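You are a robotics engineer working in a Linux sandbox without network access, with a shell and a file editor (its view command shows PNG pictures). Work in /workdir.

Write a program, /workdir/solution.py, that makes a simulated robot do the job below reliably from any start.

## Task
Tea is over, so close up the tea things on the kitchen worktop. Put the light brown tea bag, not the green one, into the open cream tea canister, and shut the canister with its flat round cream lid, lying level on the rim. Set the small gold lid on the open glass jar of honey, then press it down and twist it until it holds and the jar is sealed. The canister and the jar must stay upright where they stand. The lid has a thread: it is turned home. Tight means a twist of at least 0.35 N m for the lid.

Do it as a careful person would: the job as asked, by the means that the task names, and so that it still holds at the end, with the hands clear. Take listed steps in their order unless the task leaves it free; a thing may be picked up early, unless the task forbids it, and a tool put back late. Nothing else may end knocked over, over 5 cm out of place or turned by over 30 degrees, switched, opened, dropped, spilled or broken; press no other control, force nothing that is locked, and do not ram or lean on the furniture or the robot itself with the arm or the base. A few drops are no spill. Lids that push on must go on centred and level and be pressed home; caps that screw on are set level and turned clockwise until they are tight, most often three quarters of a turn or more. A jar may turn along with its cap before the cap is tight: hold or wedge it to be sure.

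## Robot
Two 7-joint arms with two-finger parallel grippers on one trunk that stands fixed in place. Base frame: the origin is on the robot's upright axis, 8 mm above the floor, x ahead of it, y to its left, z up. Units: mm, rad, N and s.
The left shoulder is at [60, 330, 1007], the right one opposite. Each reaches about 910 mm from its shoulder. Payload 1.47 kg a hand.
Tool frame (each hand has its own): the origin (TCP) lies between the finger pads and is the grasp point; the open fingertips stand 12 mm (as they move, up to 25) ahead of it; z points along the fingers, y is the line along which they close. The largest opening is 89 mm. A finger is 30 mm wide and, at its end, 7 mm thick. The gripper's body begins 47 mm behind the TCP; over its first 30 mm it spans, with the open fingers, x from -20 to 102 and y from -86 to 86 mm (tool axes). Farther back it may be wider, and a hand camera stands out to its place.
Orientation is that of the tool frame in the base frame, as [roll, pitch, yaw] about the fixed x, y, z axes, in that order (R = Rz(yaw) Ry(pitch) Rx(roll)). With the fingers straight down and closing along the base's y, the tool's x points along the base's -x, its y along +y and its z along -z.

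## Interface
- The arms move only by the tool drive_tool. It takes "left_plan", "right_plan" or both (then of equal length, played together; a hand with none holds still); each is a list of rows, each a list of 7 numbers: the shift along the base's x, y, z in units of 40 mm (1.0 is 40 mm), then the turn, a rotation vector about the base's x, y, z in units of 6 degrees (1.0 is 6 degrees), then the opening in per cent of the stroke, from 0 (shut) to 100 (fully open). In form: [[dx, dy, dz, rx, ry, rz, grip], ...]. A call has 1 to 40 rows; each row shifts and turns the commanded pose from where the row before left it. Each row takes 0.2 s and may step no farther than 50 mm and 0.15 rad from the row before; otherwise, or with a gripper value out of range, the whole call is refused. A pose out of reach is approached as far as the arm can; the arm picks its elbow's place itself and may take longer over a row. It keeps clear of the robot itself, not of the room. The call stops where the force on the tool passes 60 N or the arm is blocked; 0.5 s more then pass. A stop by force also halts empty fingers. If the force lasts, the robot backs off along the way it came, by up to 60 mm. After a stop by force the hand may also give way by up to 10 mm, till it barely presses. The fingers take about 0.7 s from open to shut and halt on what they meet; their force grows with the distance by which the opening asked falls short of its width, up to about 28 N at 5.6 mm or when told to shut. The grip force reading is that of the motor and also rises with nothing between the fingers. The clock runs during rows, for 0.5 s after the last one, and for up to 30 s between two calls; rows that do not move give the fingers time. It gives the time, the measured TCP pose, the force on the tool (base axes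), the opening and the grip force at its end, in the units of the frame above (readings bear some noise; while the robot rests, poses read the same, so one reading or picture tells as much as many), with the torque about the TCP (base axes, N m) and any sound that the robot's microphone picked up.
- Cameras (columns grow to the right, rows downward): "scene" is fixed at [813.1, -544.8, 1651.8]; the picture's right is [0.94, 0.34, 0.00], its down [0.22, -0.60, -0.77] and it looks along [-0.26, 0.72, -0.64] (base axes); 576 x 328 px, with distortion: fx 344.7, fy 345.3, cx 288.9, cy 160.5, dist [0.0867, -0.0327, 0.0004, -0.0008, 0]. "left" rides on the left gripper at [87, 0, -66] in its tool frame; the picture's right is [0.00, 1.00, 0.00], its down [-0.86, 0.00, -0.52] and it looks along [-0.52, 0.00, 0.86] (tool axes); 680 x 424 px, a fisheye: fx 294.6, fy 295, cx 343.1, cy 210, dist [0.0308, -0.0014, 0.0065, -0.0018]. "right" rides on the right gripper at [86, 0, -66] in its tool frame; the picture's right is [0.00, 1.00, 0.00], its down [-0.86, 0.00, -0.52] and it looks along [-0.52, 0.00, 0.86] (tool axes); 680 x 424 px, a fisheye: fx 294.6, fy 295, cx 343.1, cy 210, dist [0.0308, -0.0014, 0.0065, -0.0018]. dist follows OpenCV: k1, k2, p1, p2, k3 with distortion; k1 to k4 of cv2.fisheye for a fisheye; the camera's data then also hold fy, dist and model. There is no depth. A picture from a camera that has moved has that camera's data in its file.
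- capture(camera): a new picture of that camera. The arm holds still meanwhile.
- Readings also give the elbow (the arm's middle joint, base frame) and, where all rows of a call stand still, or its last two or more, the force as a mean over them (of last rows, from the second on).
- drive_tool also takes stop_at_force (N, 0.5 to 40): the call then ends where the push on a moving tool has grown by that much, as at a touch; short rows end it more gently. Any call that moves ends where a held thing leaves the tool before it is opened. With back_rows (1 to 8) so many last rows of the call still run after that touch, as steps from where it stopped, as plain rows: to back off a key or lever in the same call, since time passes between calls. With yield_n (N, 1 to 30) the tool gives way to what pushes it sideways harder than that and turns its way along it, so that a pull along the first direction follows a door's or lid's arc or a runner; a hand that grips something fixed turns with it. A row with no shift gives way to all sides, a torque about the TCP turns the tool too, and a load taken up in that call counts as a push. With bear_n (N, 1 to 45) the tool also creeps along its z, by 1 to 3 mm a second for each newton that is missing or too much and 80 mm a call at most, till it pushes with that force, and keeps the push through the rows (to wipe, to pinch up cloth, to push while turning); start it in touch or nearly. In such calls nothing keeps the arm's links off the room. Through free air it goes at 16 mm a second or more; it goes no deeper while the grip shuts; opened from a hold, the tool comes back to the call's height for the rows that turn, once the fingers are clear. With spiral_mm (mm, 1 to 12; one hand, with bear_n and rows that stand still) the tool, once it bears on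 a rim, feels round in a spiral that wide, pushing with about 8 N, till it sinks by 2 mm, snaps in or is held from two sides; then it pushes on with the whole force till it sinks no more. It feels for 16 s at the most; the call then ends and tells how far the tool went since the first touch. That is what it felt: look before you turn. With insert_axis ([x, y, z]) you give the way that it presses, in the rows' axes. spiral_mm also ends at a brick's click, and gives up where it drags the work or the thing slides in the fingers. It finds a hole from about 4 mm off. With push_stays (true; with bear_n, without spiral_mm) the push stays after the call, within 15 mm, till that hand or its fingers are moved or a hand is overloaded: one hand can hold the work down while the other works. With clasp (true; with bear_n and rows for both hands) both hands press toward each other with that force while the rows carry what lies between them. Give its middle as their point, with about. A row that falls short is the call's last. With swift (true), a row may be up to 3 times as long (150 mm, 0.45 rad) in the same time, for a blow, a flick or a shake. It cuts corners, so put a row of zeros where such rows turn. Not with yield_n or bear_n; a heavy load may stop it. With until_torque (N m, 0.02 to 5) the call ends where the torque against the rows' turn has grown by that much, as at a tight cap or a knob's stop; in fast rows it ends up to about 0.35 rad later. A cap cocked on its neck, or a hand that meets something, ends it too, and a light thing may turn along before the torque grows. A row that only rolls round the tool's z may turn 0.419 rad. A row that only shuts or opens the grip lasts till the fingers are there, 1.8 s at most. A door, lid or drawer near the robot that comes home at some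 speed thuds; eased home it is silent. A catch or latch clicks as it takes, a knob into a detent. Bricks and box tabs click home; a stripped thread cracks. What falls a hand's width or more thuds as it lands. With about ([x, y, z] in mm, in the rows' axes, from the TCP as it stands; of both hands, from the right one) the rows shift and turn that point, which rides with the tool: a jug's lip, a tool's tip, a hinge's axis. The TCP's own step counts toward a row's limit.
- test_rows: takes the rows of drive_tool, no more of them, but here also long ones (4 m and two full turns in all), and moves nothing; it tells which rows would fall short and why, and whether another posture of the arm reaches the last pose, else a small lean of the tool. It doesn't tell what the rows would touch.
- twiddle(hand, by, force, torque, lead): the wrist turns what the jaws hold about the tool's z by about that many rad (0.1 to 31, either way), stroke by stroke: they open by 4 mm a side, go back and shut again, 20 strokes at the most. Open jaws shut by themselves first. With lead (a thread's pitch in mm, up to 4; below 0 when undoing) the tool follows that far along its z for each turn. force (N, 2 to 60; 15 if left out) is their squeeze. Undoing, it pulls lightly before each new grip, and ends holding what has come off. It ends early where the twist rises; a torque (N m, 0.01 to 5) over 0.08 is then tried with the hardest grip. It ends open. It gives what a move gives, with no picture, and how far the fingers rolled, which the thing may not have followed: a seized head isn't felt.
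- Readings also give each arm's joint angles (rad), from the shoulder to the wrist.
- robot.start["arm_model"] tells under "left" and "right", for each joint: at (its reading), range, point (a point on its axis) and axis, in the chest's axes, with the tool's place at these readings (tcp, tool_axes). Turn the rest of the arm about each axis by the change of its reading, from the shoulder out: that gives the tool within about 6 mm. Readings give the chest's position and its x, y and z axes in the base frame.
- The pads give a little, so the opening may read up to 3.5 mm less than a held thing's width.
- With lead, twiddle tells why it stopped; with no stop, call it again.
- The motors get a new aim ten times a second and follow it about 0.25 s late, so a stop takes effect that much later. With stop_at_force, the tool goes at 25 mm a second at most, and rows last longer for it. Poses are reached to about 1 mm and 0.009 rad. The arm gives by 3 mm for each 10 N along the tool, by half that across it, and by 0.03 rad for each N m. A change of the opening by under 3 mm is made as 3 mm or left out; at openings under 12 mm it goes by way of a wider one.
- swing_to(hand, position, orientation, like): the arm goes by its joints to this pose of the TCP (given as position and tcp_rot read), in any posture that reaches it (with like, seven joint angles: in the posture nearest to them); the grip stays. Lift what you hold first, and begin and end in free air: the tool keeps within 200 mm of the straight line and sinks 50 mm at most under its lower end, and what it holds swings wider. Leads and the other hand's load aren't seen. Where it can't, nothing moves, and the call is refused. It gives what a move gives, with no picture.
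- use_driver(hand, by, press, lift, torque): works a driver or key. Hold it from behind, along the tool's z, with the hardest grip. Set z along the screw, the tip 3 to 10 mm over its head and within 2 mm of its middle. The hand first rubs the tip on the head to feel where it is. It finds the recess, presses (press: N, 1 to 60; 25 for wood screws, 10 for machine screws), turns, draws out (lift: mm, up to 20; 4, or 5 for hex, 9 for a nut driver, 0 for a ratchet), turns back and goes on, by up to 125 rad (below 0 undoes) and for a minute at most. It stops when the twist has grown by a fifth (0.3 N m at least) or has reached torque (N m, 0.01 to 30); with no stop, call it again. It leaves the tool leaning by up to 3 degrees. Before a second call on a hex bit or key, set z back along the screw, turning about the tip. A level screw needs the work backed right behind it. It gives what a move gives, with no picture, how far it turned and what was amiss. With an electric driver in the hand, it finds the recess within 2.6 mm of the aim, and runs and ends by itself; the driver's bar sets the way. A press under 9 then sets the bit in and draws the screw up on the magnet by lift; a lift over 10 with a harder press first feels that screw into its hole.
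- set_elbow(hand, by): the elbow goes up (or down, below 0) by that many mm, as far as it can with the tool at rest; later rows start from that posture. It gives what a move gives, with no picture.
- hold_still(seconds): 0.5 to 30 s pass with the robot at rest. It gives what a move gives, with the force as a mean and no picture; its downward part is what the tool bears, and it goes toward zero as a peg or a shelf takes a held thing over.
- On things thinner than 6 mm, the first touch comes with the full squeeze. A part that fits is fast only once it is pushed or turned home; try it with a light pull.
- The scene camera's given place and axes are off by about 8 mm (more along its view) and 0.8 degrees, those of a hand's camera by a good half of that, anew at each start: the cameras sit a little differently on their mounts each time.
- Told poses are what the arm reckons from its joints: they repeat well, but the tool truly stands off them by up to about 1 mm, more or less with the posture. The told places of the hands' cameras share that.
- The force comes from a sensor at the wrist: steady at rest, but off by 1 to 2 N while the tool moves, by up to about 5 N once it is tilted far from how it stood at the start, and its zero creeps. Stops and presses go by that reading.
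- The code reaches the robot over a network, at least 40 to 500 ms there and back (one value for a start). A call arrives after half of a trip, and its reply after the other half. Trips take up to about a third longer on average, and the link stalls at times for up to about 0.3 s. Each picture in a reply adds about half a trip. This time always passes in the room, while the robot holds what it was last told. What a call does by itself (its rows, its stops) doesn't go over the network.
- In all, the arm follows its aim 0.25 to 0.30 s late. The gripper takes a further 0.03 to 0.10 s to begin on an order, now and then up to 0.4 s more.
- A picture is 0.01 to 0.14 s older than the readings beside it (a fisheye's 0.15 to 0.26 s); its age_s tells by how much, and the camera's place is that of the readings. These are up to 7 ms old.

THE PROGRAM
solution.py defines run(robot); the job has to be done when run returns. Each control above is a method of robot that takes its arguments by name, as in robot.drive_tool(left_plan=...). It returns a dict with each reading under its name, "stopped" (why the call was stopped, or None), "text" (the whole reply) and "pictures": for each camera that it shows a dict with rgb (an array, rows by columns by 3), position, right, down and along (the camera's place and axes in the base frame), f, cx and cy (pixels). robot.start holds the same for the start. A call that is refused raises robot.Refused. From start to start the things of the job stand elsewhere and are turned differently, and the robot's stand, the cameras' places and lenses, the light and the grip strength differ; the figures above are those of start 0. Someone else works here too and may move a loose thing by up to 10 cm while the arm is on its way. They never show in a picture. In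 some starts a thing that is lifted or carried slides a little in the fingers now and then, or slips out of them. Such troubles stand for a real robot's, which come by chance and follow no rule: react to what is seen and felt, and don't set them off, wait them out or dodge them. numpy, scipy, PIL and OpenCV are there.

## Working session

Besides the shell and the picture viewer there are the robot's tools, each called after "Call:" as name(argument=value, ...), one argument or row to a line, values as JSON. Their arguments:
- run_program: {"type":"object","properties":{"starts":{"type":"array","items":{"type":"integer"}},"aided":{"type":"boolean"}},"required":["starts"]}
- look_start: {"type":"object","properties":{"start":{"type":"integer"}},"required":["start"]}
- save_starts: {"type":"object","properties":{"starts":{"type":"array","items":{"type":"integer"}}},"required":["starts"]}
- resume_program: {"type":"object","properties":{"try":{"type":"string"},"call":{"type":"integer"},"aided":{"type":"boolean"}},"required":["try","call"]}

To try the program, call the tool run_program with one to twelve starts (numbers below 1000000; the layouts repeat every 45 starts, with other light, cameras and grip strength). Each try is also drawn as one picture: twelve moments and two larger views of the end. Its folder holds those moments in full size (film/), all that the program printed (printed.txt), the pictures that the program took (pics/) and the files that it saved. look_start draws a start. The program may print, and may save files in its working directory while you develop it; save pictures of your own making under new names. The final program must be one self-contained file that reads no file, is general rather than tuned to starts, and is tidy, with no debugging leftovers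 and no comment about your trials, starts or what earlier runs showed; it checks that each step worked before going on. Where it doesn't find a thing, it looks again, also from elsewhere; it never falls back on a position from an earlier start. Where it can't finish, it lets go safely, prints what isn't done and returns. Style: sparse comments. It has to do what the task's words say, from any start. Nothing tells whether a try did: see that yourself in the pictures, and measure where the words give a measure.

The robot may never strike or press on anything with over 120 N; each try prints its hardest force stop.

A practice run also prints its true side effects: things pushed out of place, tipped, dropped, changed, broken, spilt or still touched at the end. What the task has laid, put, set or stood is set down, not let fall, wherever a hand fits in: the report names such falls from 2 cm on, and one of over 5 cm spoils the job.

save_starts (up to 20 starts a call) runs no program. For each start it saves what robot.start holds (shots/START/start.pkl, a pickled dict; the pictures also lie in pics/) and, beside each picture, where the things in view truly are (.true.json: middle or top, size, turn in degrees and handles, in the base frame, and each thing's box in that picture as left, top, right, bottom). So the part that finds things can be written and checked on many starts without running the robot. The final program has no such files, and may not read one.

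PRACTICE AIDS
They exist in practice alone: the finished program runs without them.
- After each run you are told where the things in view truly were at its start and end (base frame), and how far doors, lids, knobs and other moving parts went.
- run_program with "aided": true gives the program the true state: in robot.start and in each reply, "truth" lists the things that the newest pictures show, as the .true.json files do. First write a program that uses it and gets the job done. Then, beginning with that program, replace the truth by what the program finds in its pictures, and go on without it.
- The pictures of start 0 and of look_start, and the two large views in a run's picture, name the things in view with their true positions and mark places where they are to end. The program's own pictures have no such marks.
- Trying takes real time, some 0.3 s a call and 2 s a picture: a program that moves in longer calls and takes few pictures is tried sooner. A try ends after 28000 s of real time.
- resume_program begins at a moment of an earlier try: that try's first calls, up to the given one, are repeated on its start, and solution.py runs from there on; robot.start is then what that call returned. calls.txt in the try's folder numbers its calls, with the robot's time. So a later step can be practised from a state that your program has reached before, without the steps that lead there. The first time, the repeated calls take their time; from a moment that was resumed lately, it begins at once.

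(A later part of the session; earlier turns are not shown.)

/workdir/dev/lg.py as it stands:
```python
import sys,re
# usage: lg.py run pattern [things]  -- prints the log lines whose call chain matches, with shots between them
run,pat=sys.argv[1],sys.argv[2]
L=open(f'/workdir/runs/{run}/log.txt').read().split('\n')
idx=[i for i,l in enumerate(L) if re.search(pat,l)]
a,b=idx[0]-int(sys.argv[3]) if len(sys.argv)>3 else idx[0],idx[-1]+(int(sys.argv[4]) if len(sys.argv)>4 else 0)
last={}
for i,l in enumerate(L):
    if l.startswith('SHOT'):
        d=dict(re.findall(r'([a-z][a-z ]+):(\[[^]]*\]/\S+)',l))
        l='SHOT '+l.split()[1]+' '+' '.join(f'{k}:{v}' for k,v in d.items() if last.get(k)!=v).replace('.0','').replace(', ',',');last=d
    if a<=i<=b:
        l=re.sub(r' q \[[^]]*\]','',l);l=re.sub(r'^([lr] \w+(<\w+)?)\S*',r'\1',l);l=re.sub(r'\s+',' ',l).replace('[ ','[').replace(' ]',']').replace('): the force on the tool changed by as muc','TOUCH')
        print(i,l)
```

Call:
run_program(
  starts=[2,6,1,31],
  aided=true,
)

```text
start 2: the program ran to its end; ended at 386 s after 223 calls; force stops 0; side effects: none; picture: runs/022_start2/film.png
truly, at the start (base frame, mm): breakfast tea bag middle [670.0, 242.0, 921.0], turned 3.0 degrees; tea canister middle [799.0, 268.0, 985.0], turned 3.0 degrees; tea canister lid middle [692.0, 393.0, 931.0], turned 3.0 degrees; clover honey jar middle [697.0, 23.0, 974.0], turned -70.0 degrees
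truly, at the end (base frame, mm): tea canister middle [754.0, 272.0, 985.0], turned 5.0 degrees; tea canister lid middle [754.0, 272.0, 1061.0], turned -7.0 degrees; clover honey jar middle [697.0, 23.0, 974.0], turned -70.0 degrees
truly, parts that move: kettle lid turns from 0 (shut) to 82 (open) degrees: -0 at the start, -0 to -0 on the way, -0 at the end; cutlery unit right drawer slides from 0 (shut) to 417 (open) mm: 0 at the start, 0 to 0 on the way, 0 at the end; cutlery unit left drawer slides from 0 (shut) to 417 (open) mm: 0 at the start, 0 to 0 on the way, 0 at the end
Trouble: cannot find the cream lid
Trouble: cannot find the cream lid
Trouble: cannot find the cream lid
Not done: lay the cream lid on the canister; press the cream lid home; set the gold lid on the honey jar; screw the gold lid tight

start 6: the program ran to its end; ended at 507 s after 304 calls; force stops 0; side effects: none; picture: runs/022_start6/film.png
truly, at the start (base frame, mm): breakfast tea bag middle [644.0, 131.0, 928.0], turned 4.0 degrees; tea canister middle [772.0, 160.0, 992.0], turned 4.0 degrees; tea canister lid middle [663.0, 283.0, 937.0], turned 4.0 degrees; clover honey jar middle [660.0, -177.0, 981.0], turned -32.0 degrees
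truly, at the end (base frame, mm): tea canister middle [796.0, 154.0, 992.0], turned 5.0 degrees; tea canister lid middle [792.0, 155.0, 1069.0], turned -4.0 degrees; clover honey jar middle [660.0, -177.0, 981.0], turned -32.0 degrees
truly, parts that move: kettle lid turns from 0 (shut) to 82 (open) degrees: -0 at the start, -0 to -0 on the way, -0 at the end; cutlery unit right drawer slides from 0 (shut) to 417 (open) mm: 0 at the start, 0 to 0 on the way, 0 at the end; cutlery unit left drawer slides from 0 (shut) to 417 (open) mm: 0 at the start, 0 to 0 on the way, 0 at the end
Not done: press the cream lid home; set the gold lid on the honey jar; screw the gold lid tight

start 1: the program ran to its end; ended at 1049 s after 581 calls; force stops 0; side effects: s clover honey jar was pushed out of place; picture: runs/022_start1/film.png
truly, at the start (base frame, mm): breakfast tea bag middle [616.0, -384.0, 914.0], turned -50.0 degrees; tea canister middle [715.0, -470.0, 978.0], turned -50.0 degrees; tea canister lid middle [750.0, -310.0, 924.0], turned -50.0 degrees; clover honey jar middle [504.0, -610.0, 967.0], turned 161.0 degrees; lid middle [327.0, -692.0, 918.0], turned -50.0 degrees; large glass board middle [348.0, -687.0, 908.0], turned -50.0 degrees
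truly, at the end (base frame, mm): breakfast tea bag middle [725.0, -473.0, 918.0], turned -4.0 degrees; tea canister middle [721.0, -470.0, 978.0], turned -49.0 degrees; tea canister lid middle [721.0, -470.0, 1051.0], turned -63.0 degrees; clover honey jar middle [557.0, -639.0, 967.0], turned 16.0 degrees; lid middle [557.0, -639.0, 1020.0], turned -76.0 degrees
truly, parts that move: front right ring knob turns from 0 (shut) to 165 (open) degrees: 0 at the start, 0 to 0 on the way, 0 at the end; back right ring knob turns from 0 (shut) to 165 (open) degrees: 0 at the start, 0 to 0 on the way, 0 at the end; top oven dial turns from 0 (shut) to 200 (open) degrees: 0 at the start, 0 to 0 on the way, 0 at the end; kettle lid turns from 0 (shut) to 82 (open) degrees: -0 at the start, -0 to -0 on the way, -0 at the end; cutlery unit right drawer slides from 0 (shut) to 417 (open) mm: 0 at the start, 0 to 0 on the way, 0 at the end; cutlery unit left drawer slides from 0 (shut) to 417 (open) mm: 0 at the start, 0 to 0 on the way, 0 at the end
Trouble: the gold lid does not go over the jar's neck
Not done: screw the gold lid tight

start 31: the program ran to its end; ended at 1640 s after 923 calls; force stops 0; side effects: none; picture: runs/022_start31/film.png
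truly, at the start (base frame, mm): breakfast tea bag middle [722.0, 198.0, 917.0], turned 6.0 degrees; tea canister middle [849.0, 231.0, 981.0], turned 6.0 degrees; tea canister lid middle [737.0, 351.0, 927.0], turned 6.0 degrees; clover honey jar middle [897.0, -97.0, 970.0], turned -105.0 degrees
truly, at the end (base frame, mm): tea canister middle [850.0, 231.0, 981.0], turned 7.0 degrees; tea canister lid middle [850.0, 231.0, 1054.0], turned -2.0 degrees; clover honey jar middle [921.0, -123.0, 970.0], turned 170.0 degrees
truly, parts that move: kettle lid turns from 0 (shut) to 82 (open) degrees: -0 at the start, -0 to -0 on the way, -0 at the end; cutlery unit right drawer slides from 0 (shut) to 417 (open) mm: 0 at the start, 0 to 0 on the way, 0 at the end
Trouble: the fingers missed the gold lid
Trouble: the right arm does not reach
Not done: screw the gold lid tight
```

```bash
cd /workdir; for s in 2 6 1 31; do echo == $s; python3 dev/lg.py 022_start$s 'ease_on<lay_on' 3 14 | grep -v 'travel\|withdraw' | cut -c1-170; done; grep -h 'CALL feel\|CALL look' runs/022*/log.txt
```

```text
== 2
93 SHOT 23 cream lid:[797,268,1110]/-9/9
94 HELD cream lid [-0.5 -2. 69.3] from [-1. -2.6 69.4] share 0.96 tilt 9.3 9 err [1. 1.3 -0.6]
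95 STILL canister True ['0.95', '0.88', '0.45'] err [-0.6 1.9 -0.6]
96 l move<ease_on p [735.8 275.1 1107.1] d [0. 0.2 -23.3] F [-0.6 0.2 -1.5] Tz 0.00 op 19.1 
97 l move<ease_on p [735.3 274.4 1096.8] d [-0.5 -0.7 -10.3] F [-0.1 -0.1 -1.2] Tz 0.00 op 19.1 
98 l touch<ease_on p [734.8 274.8 1083.9] d [-0.5 0.4 -12.9] F [-0.6 -0.1 -1.1] Tz 0.02 op 19.1 
99 l ease_on<lay_on_cream_lid p [740.3 273.7 1083.4] d [5.5 -1.1 -0.5] F [-0.3 0.5 -1.3] Tz -0.06 op 19.1 
100 l ease_on<lay_on_cream_lid p [738.8 273.8 1077.3] d [-1.5 0.1 -6.1] F [-0.6 0.7 0.9] Tz -0.06 op 19.1 
101 l touch<lay_on_cream_lid p [738.4 272.9 1076.7] d [-0.4 -0.9 -0.6] F [-0.5 0.2 0.3] Tz -0.01 op 19.1 : the force on the tool changed by as much
102 l touch<lay_on_cream_lid p [738.7 273.4 1076.6] d [0.3 0.5 -0.1] F [-0.3 0.2 0.5] Tz -0.02 op 19.1 : the force on the tool changed by as much
103 l jaws<release p [738.7 273.3 1077.1] d [0. -0.1 0.5] F [-0.4 0.1 1.4] Tz -0.06 op 28.3 
104 CALL release []
105 l lay_on_cream_lid<guarded p [738.9 273.3 1078.8] d [0.2 0. 1.7] F [-0.2 0.4 1.2] Tz -0.03 op 27.9 
106 l lay_on_cream_lid<guarded p [739.7 273.4 1080.3] d [0.8 0.1 1.5] F [-0.3 0.1 1.2] Tz -0.02 op 27.9 
107 l lay_on_cream_lid<guarded p [739.7 273. 1081.] d [0. -0.4 0.7] F [-0.4 0.2 0.2] Tz -0.02 op 28.3 
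108 l lay_on_cream_lid<guarded p [740.8 273.4 1081.6] d [1.1 0.4 0.6] F [-0.4 0.3 -1.7] Tz -0.05 op 28.3 
109 l lay_on_cream_lid<guarded p [713.4 275.7 1094.4] d [-27.4 2.3 12.8] F [-0.6 0.3 -1.5] Tz -0.03 op 28.3 
112 SHOT 24 tea bag:[760,268,925]/-4/0 canister:[754,272,985]/5/0 cream lid:[754,272,1061]/-7/4
114 SHOT 25 
== 6
84 SHOT 20 cream lid:[771,160,1116]/-5/9
85 HELD cream lid [-1.1 1.5 68.9] from [-0.9 1.2 68.8] share 0.90 tilt 8.8 9 err [1.2 -0.2 -0.1]
86 STILL canister True ['0.84', '0.82', '0.41'] err [0.7 0.1 -0.6]
87 l move<ease_on p [711.9 175.8 1116.8] d [-1.2 0.6 -21.7] F [0.1 -1.2 1.3] Tz 0.13 op 20.0 
88 l move<ease_on p [712.4 175.7 1105.6] d [0.5 -0.1 -11.2] F [0.3 -1.4 0.8] Tz 0.14 op 20.0 
89 l touch<ease_on p [712.8 175.7 1092.7] d [0.4 0. -12.9] F [0. -1.2 1.6] Tz 0.13 op 20.0 
90 l ease_on<lay_on_cream_lid p [718. 174.7 1092.8] d [5.2 -1. 0.1] F [-0.3 -1.2 1.5] Tz 0.14 op 20.0 
91 l ease_on<lay_on_cream_lid p [715.7 175.6 1088.5] d [-2.3 0.9 -4.3] F [-0.4 -1.3 5.3] Tz 0.16 op 20.0 
92 l touch<lay_on_cream_lid p [715.7 175.7 1088.5] d [0. 0.1 0.] F [0.4 -1.9 2.3] Tz 0.18 op 20.0 : the force on the tool changed by as much
93 l touch<lay_on_cream_lid p [715.6 175.7 1088.5] d [-0.1 0. 0.] F [0.6 -1.9 2.8] Tz 0.17 op 20.0 : the force on the tool changed by as much
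94 l jaws<release p [715.6 175. 1089.1] d [0. -0.7 0.6] F [0.2 -1.5 1.7] Tz 0.15 op 28.8 
95 CALL release []
96 l lay_on_cream_lid<guarded p [716.4 174.8 1089.8] d [0.8 -0.2 0.7] F [0.2 -1.4 1.5] Tz 0.16 op 28.8 
97 l lay_on_cream_lid<guarded p [689.9 181.1 1103.6] d [-26.5 6.3 13.8] F [0.1 -1.5 1.4] Tz 0.16 op 28.8 
100 SHOT 21 tea bag:[778,160,932]/-13/0 canister:[778,160,992]/5/0 cream lid:[774,161,1069]/-4/8
102 SHOT 22 
103 NOTE cream lid True [773.9 160.2 1053.4] err [-0.1 -0.8 -2.6]
104 CALL cream_lid_is_on True
105 l jaws<press_cream_lid p [728.7 170. 1134.1] d [-0.2 -0.5 0.1] F [0.3 -0.9 0.8] Tz 0.06 op 0.0 
== 1
105 SHOT 25 cream lid:[714,-469,1105]/-63/9
106 HELD cream lid [1. 8.3 65.5] from [0.9 7.8 65.4] share 0.96 tilt 9.1 9 err [0.3 0.3 -0.4]
107 STILL canister True ['0.38', '0.88', '0.68'] err [-0.4 0.3 0.4]
108 r move<ease_on p [658.1 -458.7 1105.9] d [-1.6 -0.3 -24.5] F [-0.3 -0.4 -0.7] Tz 0.05 op 21.9 
109 r move<ease_on p [658.6 -458.9 1096.] d [0.5 -0.2 -9.9] F [-0.3 -0.5 -0.5] Tz 0.06 op 21.9 
110 r touch<ease_on p [659. -458.7 1083.6] d [0.4 0.2 -12.4] F [0. -0.3 0.] Tz 0.05 op 21.9 
111 r ease_on<lay_on_cream_lid p [665. -460.1 1083.1] d [6. -1.4 -0.5] F [-0.7 -0.4 1.6] Tz 0.07 op 21.9 
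112 r ease_on<lay_on_cream_lid p [661.8 -459.5 1076.9] d [-3.2 0.6 -6.2] F [-0.3 -0.6 2.6] Tz 0.02 op 21.9 
113 r touch<lay_on_cream_lid p [661.7 -459.2 1076.5] d [-0.1 0.3 -0.4] F [-0.1 -0.2 1.4] Tz 0.04 op 21.9 TOUCH
114 r touch<lay_on_cream_lid p [661.8 -459.3 1076.1] d [0.1 -0.1 -0.4] F [-0.4 -0.3 0.4] Tz 0.06 op 21.9 TOUCH
115 r jaws<release p [661.8 -459.2 1076.6] d [0. 0.1 0.5] F [-0.2 -0.5 1.5] Tz 0.04 op 30.9 
116 CALL release []
117 r lay_on_cream_lid<guarded p [662.4 -460. 1077.7] d [0.6 -0.8 1.1] F [-0.2 -0.1 1.1] Tz 0.05 op 30.9 
118 r lay_on_cream_lid<guarded p [663.9 -460.3 1078.9] d [1.5 -0.3 1.2] F [-0.3 -0.4 0.1] Tz 0.07 op 31.2 
119 r lay_on_cream_lid<guarded p [640.9 -456. 1097.7] d [-23. 4.3 18.8] F [-0.6 -0.1 0.5] Tz 0.02 op 31.2 
122 SHOT 26 tea bag:[720,-474,918]/-4/0 canister:[717,-470,978]/-49/0 cream lid:[718,-471,1055]/-64/5
124 SHOT 27 
125 NOTE cream lid True [717.6 -470.4 1040.6] err [-0.4 0.6 -1.4]
126 CALL cream_lid_is_on True
== 31
83 SHOT 20 cream lid:[848,232,1106]/-3/9
84 HELD cream lid [-0.7 -4.4 69.6] from [-0.8 -4.2 69.7] share 0.97 tilt 8.8 9 err [1. 0.3 -0.]
85 STILL canister True ['0.90', '0.88', '0.40'] err [0.6 1.2 0.2]
86 l move<ease_on p [785.4 240.5 1103.3] d [-0.7 -0.3 -22.6] F [-0.1 -0.5 -0.6] Tz 0.04 op 18.9 
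87 l move<ease_on p [785.3 241.7 1092.8] d [-0.1 1.2 -10.5] F [-0.1 -0.3 -0.7] Tz 0.03 op 18.9 
88 l move<ease_on p [784.7 240.8 1093.] d [-0.6 -0.9 0.2] F [-0.3 0. -0.7] Tz -0.01 op 18.9 
89 l touch<ease_on p [784.9 240.6 1079.9] d [0.2 -0.2 -13.1] F [0. -0.2 -0.5] Tz 0.01 op 18.9 
90 l ease_on<lay_on_cream_lid p [790.8 239.7 1079.8] d [5.9 -0.9 -0.1] F [0. -0.4 -0.5] Tz 0.04 op 18.9 
91 l ease_on<lay_on_cream_lid p [789.1 240.7 1075.1] d [-1.7 1. -4.7] F [0.1 0. 3.2] Tz 0.03 op 18.9 
92 l touch<lay_on_cream_lid p [789.2 240.4 1072.5] d [0.1 -0.3 -2.6] F [0. 0. 1.2] Tz 0.00 op 18.9 : the force on the tool changed by as much
93 l touch<lay_on_cream_lid p [789.2 240.3 1072.6] d [0. -0.1 0.1] F [-0.2 -0.1 0.8] Tz 0.03 op 18.9 : the force on the tool changed by as much
94 l jaws<release p [789.1 240.1 1072.9] d [-0.1 -0.2 0.3] F [-0.3 -0.4 1.9] Tz -0.01 op 27.9 
95 CALL release []
96 l lay_on_cream_lid<guarded p [789.3 240.2 1074.8] d [0.2 0.1 1.9] F [0.1 -0.3 1.6] Tz -0.01 op 27.5 
97 l lay_on_cream_lid<guarded p [790.1 240.8 1076.1] d [0.8 0.6 1.3] F [-0.2 -0.3 1.6] Tz 0.00 op 27.5 
98 l lay_on_cream_lid<guarded p [790.5 239.8 1077.] d [0.4 -1. 0.9] F [-0.2 -0. 0.5] Tz 0.01 op 27.9 
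99 l lay_on_cream_lid<guarded p [790.6 239.8 1077.5] d [0.1 0. 0.5] F [-0.1 -0. -1.1] Tz 0.00 op 28.3 
100 l lay_on_cream_lid<guarded p [763. 242.5 1088.4] d [-27.6 2.7 10.9] F [-0.1 0.1 -0.1] Tz -0.03 op 27.9 
103 SHOT 21 tea bag:[849,234,921]/-6/0 canister:[848,231,981]/7/0 cream lid:[848,231,1057]/-2/4
105 SHOT 22 
CALL look_into_canister False
CALL look_into_canister 0.107
CALL feel_lid [-0.3 -0.5 -0.3]
CALL look_into_canister False
CALL look_into_canister 0.162
CALL look_into_canister False
CALL look_into_canister 0.183
CALL feel_lid [-0.5 -0.6 -0.6]
CALL look_into_canister False
CALL look_into_canister 0.191
CALL feel_lid [8.4 2.6 2.7]
CALL feel_lid [8.5 3.  2.8]
CALL feel_lid [8.5 2.7 2.8]
CALL feel_lid [8.6 2.8 2.7]
```

```bash
cd /workdir; for s in 1 31; do echo == $s; python3 dev/lg.py 022_start$s 'ease_on<set_on' 3 14 | grep -v 'travel\|withdraw\|reach_for\|pick\|STILL gold' | cut -c1-150; done
```

```text
== 1
199 SHOT 34 gold lid:[447,-575,1060]/-32/4
200 HELD gold lid [-16.5 -0.1 20.6] from [-13. -0. 22.2] share 0.90 tilt -0.2 4 err [-2. 0.3 -4.]
201 STILL honey jar True ['0.74', '0.63', '0.77'] err [0.3 0.4 -0.1]
202 r move<ease_on p [516.8 -616.8 1070.1] d [65.8 -39.3 -3.9] F [-0.5 -0.2 -0.4] Tz 0.02 op 57.3 
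203 r move<ease_on p [515.7 -617.6 1058.7] d [-1.1 -0.8 -11.4] F [-0.4 -0.3 -0.4] Tz 0.02 op 57.3 
204 r touch<ease_on p [515.9 -617.7 1045.3] d [0.2 -0.1 -13.4] F [-0.5 0. -0.1] Tz 0.01 op 57.3 
205 r ease_on<set_on_gold_lid p [512. -614.6 1045.] d [-3.9 3.1 -0.3] F [-0.6 -0.3 -0.1] Tz 0.02 op 57.3 
206 r ease_on<set_on_gold_lid p [509.2 -613.2 1047.3] d [-2.8 1.4 2.3] F [-0.1 -0.5 6.6] Tz 0.03 op 57.3 
207 r touch<set_on_gold_lid p [509.1 -613.2 1047.3] d [-0.1 0. 0.] F [-0.7 -0.1 -0.4] Tz 0.02 op 57.3 TOUCH
208 r touch<set_on_gold_lid p [509.1 -613.1 1047.3] d [0. 0.1 0.] F [-0.7 -0.2 0.] Tz 0.03 op 57.3 TOUCH
209 r set_on_gold_lid<guarded p [509.4 -613.9 1045.4] d [0.3 -0.8 -1.9] F [-0.8 0. 7.4] Tz 0.01 op 57.3 
210 PRINT Trouble: the gold lid does not go over the jar's neck
215 r touch<let_go p [328.3 -694.3 937.] d [-0.3 -0.2 -34.8] F [-0.7 -0.2 -0.1] Tz 0.05 op 57.3 
216 r jaws<release p [328.3 -694.3 937.] d [0. 0. 0.] F [-0.7 -0.2 -0.1] Tz 0.05 op 69.9 
217 CALL release []
218 r let_go<guarded p [321.8 -686.4 960.5] d [-6.5 7.9 23.5] F [-0.7 -0.2 -0.3] Tz 0.05 op 69.9 
222 SHOT 35 honey jar:[507,-610,967]/157/0 gold lid:[325,-690,918]/-50/0
224 SHOT 36 
225 NOTE gold lid False [326.9 -692.2 909.9] err 
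226 CALL gold_lid_is_on False
228 SHOT 37 
230 SHOT 38 
231 NOTE honey jar True [507.9 -610.1 910.8] err [0.9 -0.1 0.3]
233 SHOT 39 
235 SHOT 40 
236 NOTE gold lid True [325.2 -689.8 909.6] err [0.2 0.2 -0.9]
239 SHOT 41 
243 SHOT 42 
247 SHOT 43 
249 SHOT 44 
250 NOTE gold lid True [325.1 -689.7 909.1] err [0.1 0.3 -1.4]
253 SHOT 45 
257 SHOT 46 
267 SHOT 47 gold lid:[451,-576,1058]/-32/2
268 HELD gold lid [-14.8 -0.1 22.2] from [-13.4 0. 22.7] share 0.97 tilt -0.4 2 err [-0.3 0.2 -1.8]
269 STILL honey jar True ['0.76', '0.76', '0.72'] err [0.6 -0.1 0.1]
270 r move<ease_on p [518.3 -617. 1071.1] d [63.5 -39. -3.9] F [-0.7 -0.2 -0.3] Tz 0.02 op 57.3 
271 r move<ease_on p [517.4 -615.7 1059.8] d [-0.9 1.3 -11.3] F [-0.6 -0.1 -0.1] Tz 0.01 op 57.3 
272 r move<ease_on p [517.8 -616.9 1059.8] d [0.4 -1.2 0.] F [-0.7 -0.1 0.] Tz 0.02 op 57.3 
273 r touch<ease_on p [518.5 -617.1 1046.3] d [0.7 -0.2 -13.5] F [-0.6 0. 0.] Tz 0.01 op 57.3 
274 r ease_on<set_on_gold_lid p [514.1 -614.5 1046.2] d [-4.4 2.6 -0.1] F [-0.6 -0.1 0.1] Tz 0.02 op 57.3 
275 r ease_on<set_on_gold_lid p [510.4 -612.8 1043.2] d [-3.7 1.7 -3.] F [-0.9 -0.3 -0.4] Tz 0.05 op 57.3 
276 r touch<set_on_gold_lid p [511. -612.4 1040.3] d [0.6 0.4 -2.9] F [-0.6 -0.6 0.6] Tz 0.04 op 57.3 TOUCH
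277 r touch<set_on_gold_lid p [510.9 -612.6 1040.3] d [-0.1 -0.2 0.] F [-0.6 -0.9 0.6] Tz 0.04 op 57.3 TOUCH
278 r jaws<release p [510.8 -612.4 1039.9] d [-0.1 0.2 -0.4] F [-0.5 -0.3 0.1] Tz 0.03 op 69.9 
279 CALL release [array([-0.7, -0.3, -10.])]
280 r move<set_on_gold_lid p [510.9 -612.4 1070.1] d [0.1 0. 30.2] F [-0.6 -0.2 0.1] Tz 0.02 op 69.9 
283 SHOT 48 honey jar:[509,-611,967]/158/0 gold lid:[509,-611,1023]/-31/0
285 SHOT 49 
286 NOTE gold lid True [509.2 -610.4 1013.6] err [0.2 0.6 -1.9]
287 CALL gold_lid_is_on True
289 SHOT 50 
== 31
185 SHOT 29 gold lid:[835,-116,1061]/11/0
186 HELD gold lid [-16.8 -0. 19.6] from [-16.1 0. 20.1] share 0.88 tilt 0.8 0 err [-0.2 -0.3 -0.3]
187 STILL honey jar True ['0.81', '0.69', '0.45'] err [1. -0.6 2.5]
188 r move<ease_on p [894.8 -98. 1076.] d [69.7 21.2 -1.] F [2.1 0.5 -0.4] Tz -0.01 op 57.1 
189 r move<ease_on p [895. -98.7 1065.3] d [0.2 -0.7 -10.7] F [2.2 0.5 -0.3] Tz 0.00 op 57.1 
190 r touch<ease_on p [895.5 -98.6 1052.3] d [0.5 0.1 -13.] F [1.6 0.3 -0.1] Tz 0.00 op 57.1 
191 r ease_on<set_on_gold_lid p [890.7 -99.5 1051.7] d [-4.8 -0.9 -0.6] F [2.2 1.1 0.] Tz -0.03 op 57.1 
192 r ease_on<set_on_gold_lid p [887.3 -100.6 1046.2] d [-3.4 -1.1 -5.5] F [2.3 0.6 -0.1] Tz -0.02 op 57.1 
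193 r touch<set_on_gold_lid p [886.9 -100.7 1042.3] d [-0.4 -0.1 -3.9] F [2.7 0.6 0.8] Tz 0.01 op 57.1 d): the force on the tool changed by as mu
194 r touch<set_on_gold_lid p [887.2 -100.4 1042.2] d [0.3 0.3 -0.1] F [3.3 0.9 1.2] Tz -0.02 op 57.1 TOUCH
195 r jaws<release p [887.2 -100.4 1042.3] d [0. 0. 0.1] F [2.2 0.8 0.1] Tz -0.05 op 69.9 
196 CALL release [array([-0.7, 0.3, -10.3])]
197 r move<set_on_gold_lid p [887.2 -100.8 1072.4] d [0. -0.4 30.1] F [2.2 0.7 0.] Tz -0.03 op 69.9 
200 SHOT 30 gold lid:[897,-97,1026]/11/0
202 SHOT 31 
203 NOTE gold lid True [897.3 -97.4 1017.6] err [0.3 -0.4 -0.9]
204 CALL gold_lid_is_on True
206 SHOT 32 
```

```bash
cd /workdir; grep -h 'TWISTS\|CALL plan' runs/022*/log.txt | cut -c1-400;  python3 dev/lg.py 022_start1 'screw' 3 3 | grep -v 'travel\|withdraw' | cut -c1-120 | head -50
```

```text
CALL plan_hold None
CALL plan_hold None
TWISTS -0.00 0.01 0.03 0.02 -0.00 0.03 0.03 0.01 0.03 0.04 0.03 0.02 0.04 0.02 0.03 0.03 0.04 0.03 0.04 0.04 0.05 0.06 0.04 0.05 0.01 0.02 0.06 0.03 0.02 0.05 0.05 0.05 0.05 0.06
TWISTS -0.00 0.01 0.03 0.02 -0.00 0.03 0.03 0.01 0.03 0.04 0.03 0.02 0.04 0.02 0.03 0.03 0.04 0.03 0.04 0.04 0.05 0.06 0.04 0.05 0.01 0.02 0.06 0.03 0.02 0.05 0.05 0.05 0.05 0.06
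CALL plan_hold None
TWISTS 0.00 0.01 0.00 0.03 0.02 0.01 0.01 0.01 0.01 0.01 0.00 0.03 0.03 0.02 0.03 0.01 0.02
TWISTS 0.00 0.01 0.00 0.03 0.02 0.01 0.01 0.01 0.01 0.01 0.00 0.03 0.03 0.02 0.03 0.01 0.02
CALL plan_hold None
TWISTS -0.00 0.02 -0.01 0.03 0.03 0.03 0.03 0.03 0.02 0.03 0.03 0.04 0.03 0.01 0.03 0.04 0.04 0.04 0.04 0.04 0.05 0.05 0.06 0.04 0.07 0.05 0.05 0.06 0.04 0.05 0.06 0.04 0.06 0.07 0.06 0.06 0.07
TWISTS -0.00 0.02 -0.01 0.03 0.03 0.03 0.03 0.03 0.02 0.03 0.03 0.04 0.03 0.01 0.03 0.04 0.04 0.04 0.04 0.04 0.05 0.05 0.06 0.04 0.07 0.05 0.05 0.06 0.04 0.05 0.06 0.04 0.06 0.07 0.06 0.06 0.07
CALL plan_hold None
CALL plan_hold None
CALL plan_hold None
CALL plan_hold None
292 NOTE gold lid True [509.1 -610.5 1013.6] err [0.1 0.5 -1.9]
293 CALL gold_lid_is_on True
294 CALL plan_hold None
298 SHOT 52 
299 r move<screw p [510.1 -609.9 1059.7] d [0.4 0.5 -35.2] F [-0.4 -0.4 0.] Tz 0.02 op 44.4 
300 r touch<screw p [510.3 -610. 1056.8] d [0.2 -0.1 -2.9] F [-0.2 0. 0.9] Tz 0.01 op 44.4 TOUCH
301 r touch<screw p [510.3 -610. 1056.8] d [0. 0. 0.] F [-0.4 -0.1 1.] Tz 0.01 op 44.4 TOUCH
302 r press<screw p [511.2 -610.3 1056.9] d [0.9 -0.3 0.1] F [-1.3 1.5 15.2] Tz -0.01 op 40.8 
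303 r press<screw p [511.5 -610.4 1056.4] d [0.3 -0.1 -0.5] F [-4.2 3.5 29.8] Tz 0.00 op 42.3 
304 r press<screw p [512.7 -610.3 1054.9] d [1.2 0.1 -1.5] F [-5.5 5.7 40.] Tz -0.08 op 47.1 
305 r press<screw p [513.6 -610.9 1054.4] d [0.9 -0.6 -0.5] F [-7.5 7.1 49.9] Tz -0.04 op 48.9 
306 r press<screw p [513.8 -610.8 1053.7] d [0.2 0.1 -0.7] F [-6.5 6.1 50.] Tz -0.07 op 51.3 
307 r press<screw p [514.1 -611.1 1053.6] d [0.3 -0.3 -0.1] F [-6.6 6.8 52.9] Tz -0.02 op 51.3 
308 r screw<tighten_gold_lid p [513.3 -616.1 1053.1] d [-0.8 -5. -0.5] F [-2.5 0.1 48.2] Tz 0.04 op 51.3 
309 r unload<screw p [506.7 -615.4 1056.3] d [-6.6 0.7 3.2] F [-1. -0.7 9.3] Tz 0.02 op 43.2 ): the held thing left the 
310 r unload<screw p [506.7 -615.6 1060.8] d [0. -0.2 4.5] F [-0.5 -0.2 -0.1] Tz 0.02 op 44.4 
311 r move<screw p [506.6 -615.6 1060.8] d [-0.1 0. 0.] F [-0.7 0. -0.4] Tz 0.02 op 44.4 
312 r move<screw p [506.5 -615.7 1059.9] d [-0.1 -0.1 -0.9] F [-0.5 -0.2 -0.1] Tz 0.02 op 44.4 
313 r screw<tighten_gold_lid p [514.1 -614.6 1059.6] d [7.6 1.1 -0.3] F [-0.2 -0.1 -0.3] Tz 0.00 op 44.4 
314 r move<screw p [509.8 -611.3 1059.9] d [-4.3 3.3 0.3] F [-0.5 -0.2 -0.1] Tz 0.01 op 44.4 
315 r move<screw p [510.3 -609.9 1060.] d [0.5 1.4 0.1] F [-0.5 -0.1 0.] Tz 0.00 op 44.4 
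316 r touch<screw p [510.2 -610.1 1056.2] d [-0.1 -0.2 -3.8] F [-0.6 0. 1.] Tz 0.00 op 44.4 d): the force on the tool ch
317 r touch<screw p [510.2 -610.1 1056.2] d [0. 0. 0.] F [-0.8 -0.1 1.] Tz 0.01 op 44.4 TOUCH
318 r press<screw p [511.8 -609.9 1055.6] d [1.6 0.2 -0.6] F [-0.8 1.2 13.3] Tz -0.01 op 40.5 
319 r press<screw p [512.2 -609.6 1055.2] d [0.4 0.3 -0.4] F [-4.1 3.5 26.1] Tz -0.03 op 42.3 
320 r press<screw p [512.7 -609.8 1053.4] d [0.5 -0.2 -1.8] F [-5.8 5.5 37.7] Tz -0.03 op 48.9 
321 r press<screw p [513.9 -610.1 1052.2] d [1.2 -0.3 -1.2] F [-5.9 6.7 47.3] Tz -0.05 op 50.7 
322 r press<screw p [514.1 -610.1 1052.1] d [0.2 0. -0.1] F [-6. 6.9 50.6] Tz -0.08 op 51.3 
323 r press<screw p [514.3 -610.2 1052.] d [0.2 -0.1 -0.1] F [-6.2 6.8 51.2] Tz -0.06 op 51.3 
324 r screw<tighten_gold_lid p [517.1 -617.1 1051.8] d [2.8 -6.9 -0.2] F [5.4 -2.8 45.4] Tz 0.05 op 50.7 
325 r unload<screw p [509.5 -615.2 1055.3] d [-7.6 1.9 3.5] F [1. -0.6 12.6] Tz -0.01 op 41.1 
326 r unload<screw p [508. -615.2 1055.4] d [-1.5 0. 0.1] F [0.4 -0.3 4.3] Tz 0.03 op 40.5 
327 r unload<screw p [507.5 -614.9 1055.7] d [-0.5 0.3 0.3] F [-0.7 -0. 0.6] Tz 0.02 op 39.9 
328 r move<screw p [507.3 -614.9 1060.4] d [-0.2 0. 4.7] F [-0.7 0. -0.2] Tz 0.02 op 44.1 ): the held thing left the too
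329 r screw<tighten_gold_lid p [513. -613.4 1060.1] d [5.7 1.5 -0.3] F [-0.6 -0.3 0.] Tz 0.01 op 44.1 
330 r move<screw p [509.6 -610.6 1060.4] d [-3.4 2.8 0.3] F [-0.6 0. -0.3] Tz 0.00 op 43.5 
331 r touch<screw p [509.9 -611. 1055.2] d [0.3 -0.4 -5.2] F [-1. 0.1 0.9] Tz 0.00 op 44.1 d): the force on the tool cha
332 r touch<screw p [509.8 -610.8 1055.] d [-0.1 0.2 -0.2] F [-0.7 -0.1 1.2] Tz 0.01 op 44.1 TOUCH
333 r press<screw p [510.7 -612.7 1054.5] d [0.9 -1.9 -0.5] F [-1.6 0.4 11.8] Tz 0.02 op 44.1 
334 r press<screw p [511.4 -614.2 1053.5] d [0.7 -1.5 -1.] F [-1.4 -1.8 21.2] Tz -0.01 op 44.4 
335 r press<screw p [512.6 -613.8 1053.4] d [1.2 0.4 -0.1] F [-2.9 1.1 35.9] Tz -0.05 op 44.1 
336 r press<screw p [513.2 -613.4 1053.] d [0.6 0.4 -0.4] F [-4.5 3.4 46.4] Tz -0.07 op 44.1 
337 r press<screw p [513.6 -613.4 1053.] d [0.4 0. 0.] F [-5.3 4.1 50.4] Tz -0.10 op 44.1 
338 r press<screw p [513.6 -613.5 1053.] d [0. -0.1 0.] F [-5.1 4.7 51.7] Tz -0.09 op 44.1 
339 r screw<tighten_gold_lid p [505.2 -619.2 1052.3] d [-8.4 -5.7 -0.7] F [-3.8 -4.6 49.9] Tz 0.07 op 44.1 
340 r unload<screw p [503.1 -613.6 1054.] d [-2.1 5.6 1.7] F [-2. -1.1 10.4] Tz 0.02 op 46.8 ): the held thing left the 
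341 r unload<screw p [503.4 -614.3 1060.5] d [0.3 -0.7 6.5] F [-0.9 -0.2 -0.2] Tz 0.03 op 44.1 
342 r move<screw p [503.4 -614.3 1060.6] d [0. 0. 0.1] F [-0.8 -0.2 0.] Tz 0.03 op 44.1 
343 r screw<tighten_gold_lid p [510.7 -616.7 1061.1] d [7.3 -2.4 0.5] F [-0.6 -0.4 -0.1] Tz 0.01 op 44.1 
344 r move<screw p [510.2 -610.4 1058.8] d [-0.5 6.3 -2.3] F [-0.6 0. 0.] Tz 0.01 op 44.1 Exception ignored on flushing sys.stdout:
BrokenPipeError: [Errno 32] Broken pipe
```

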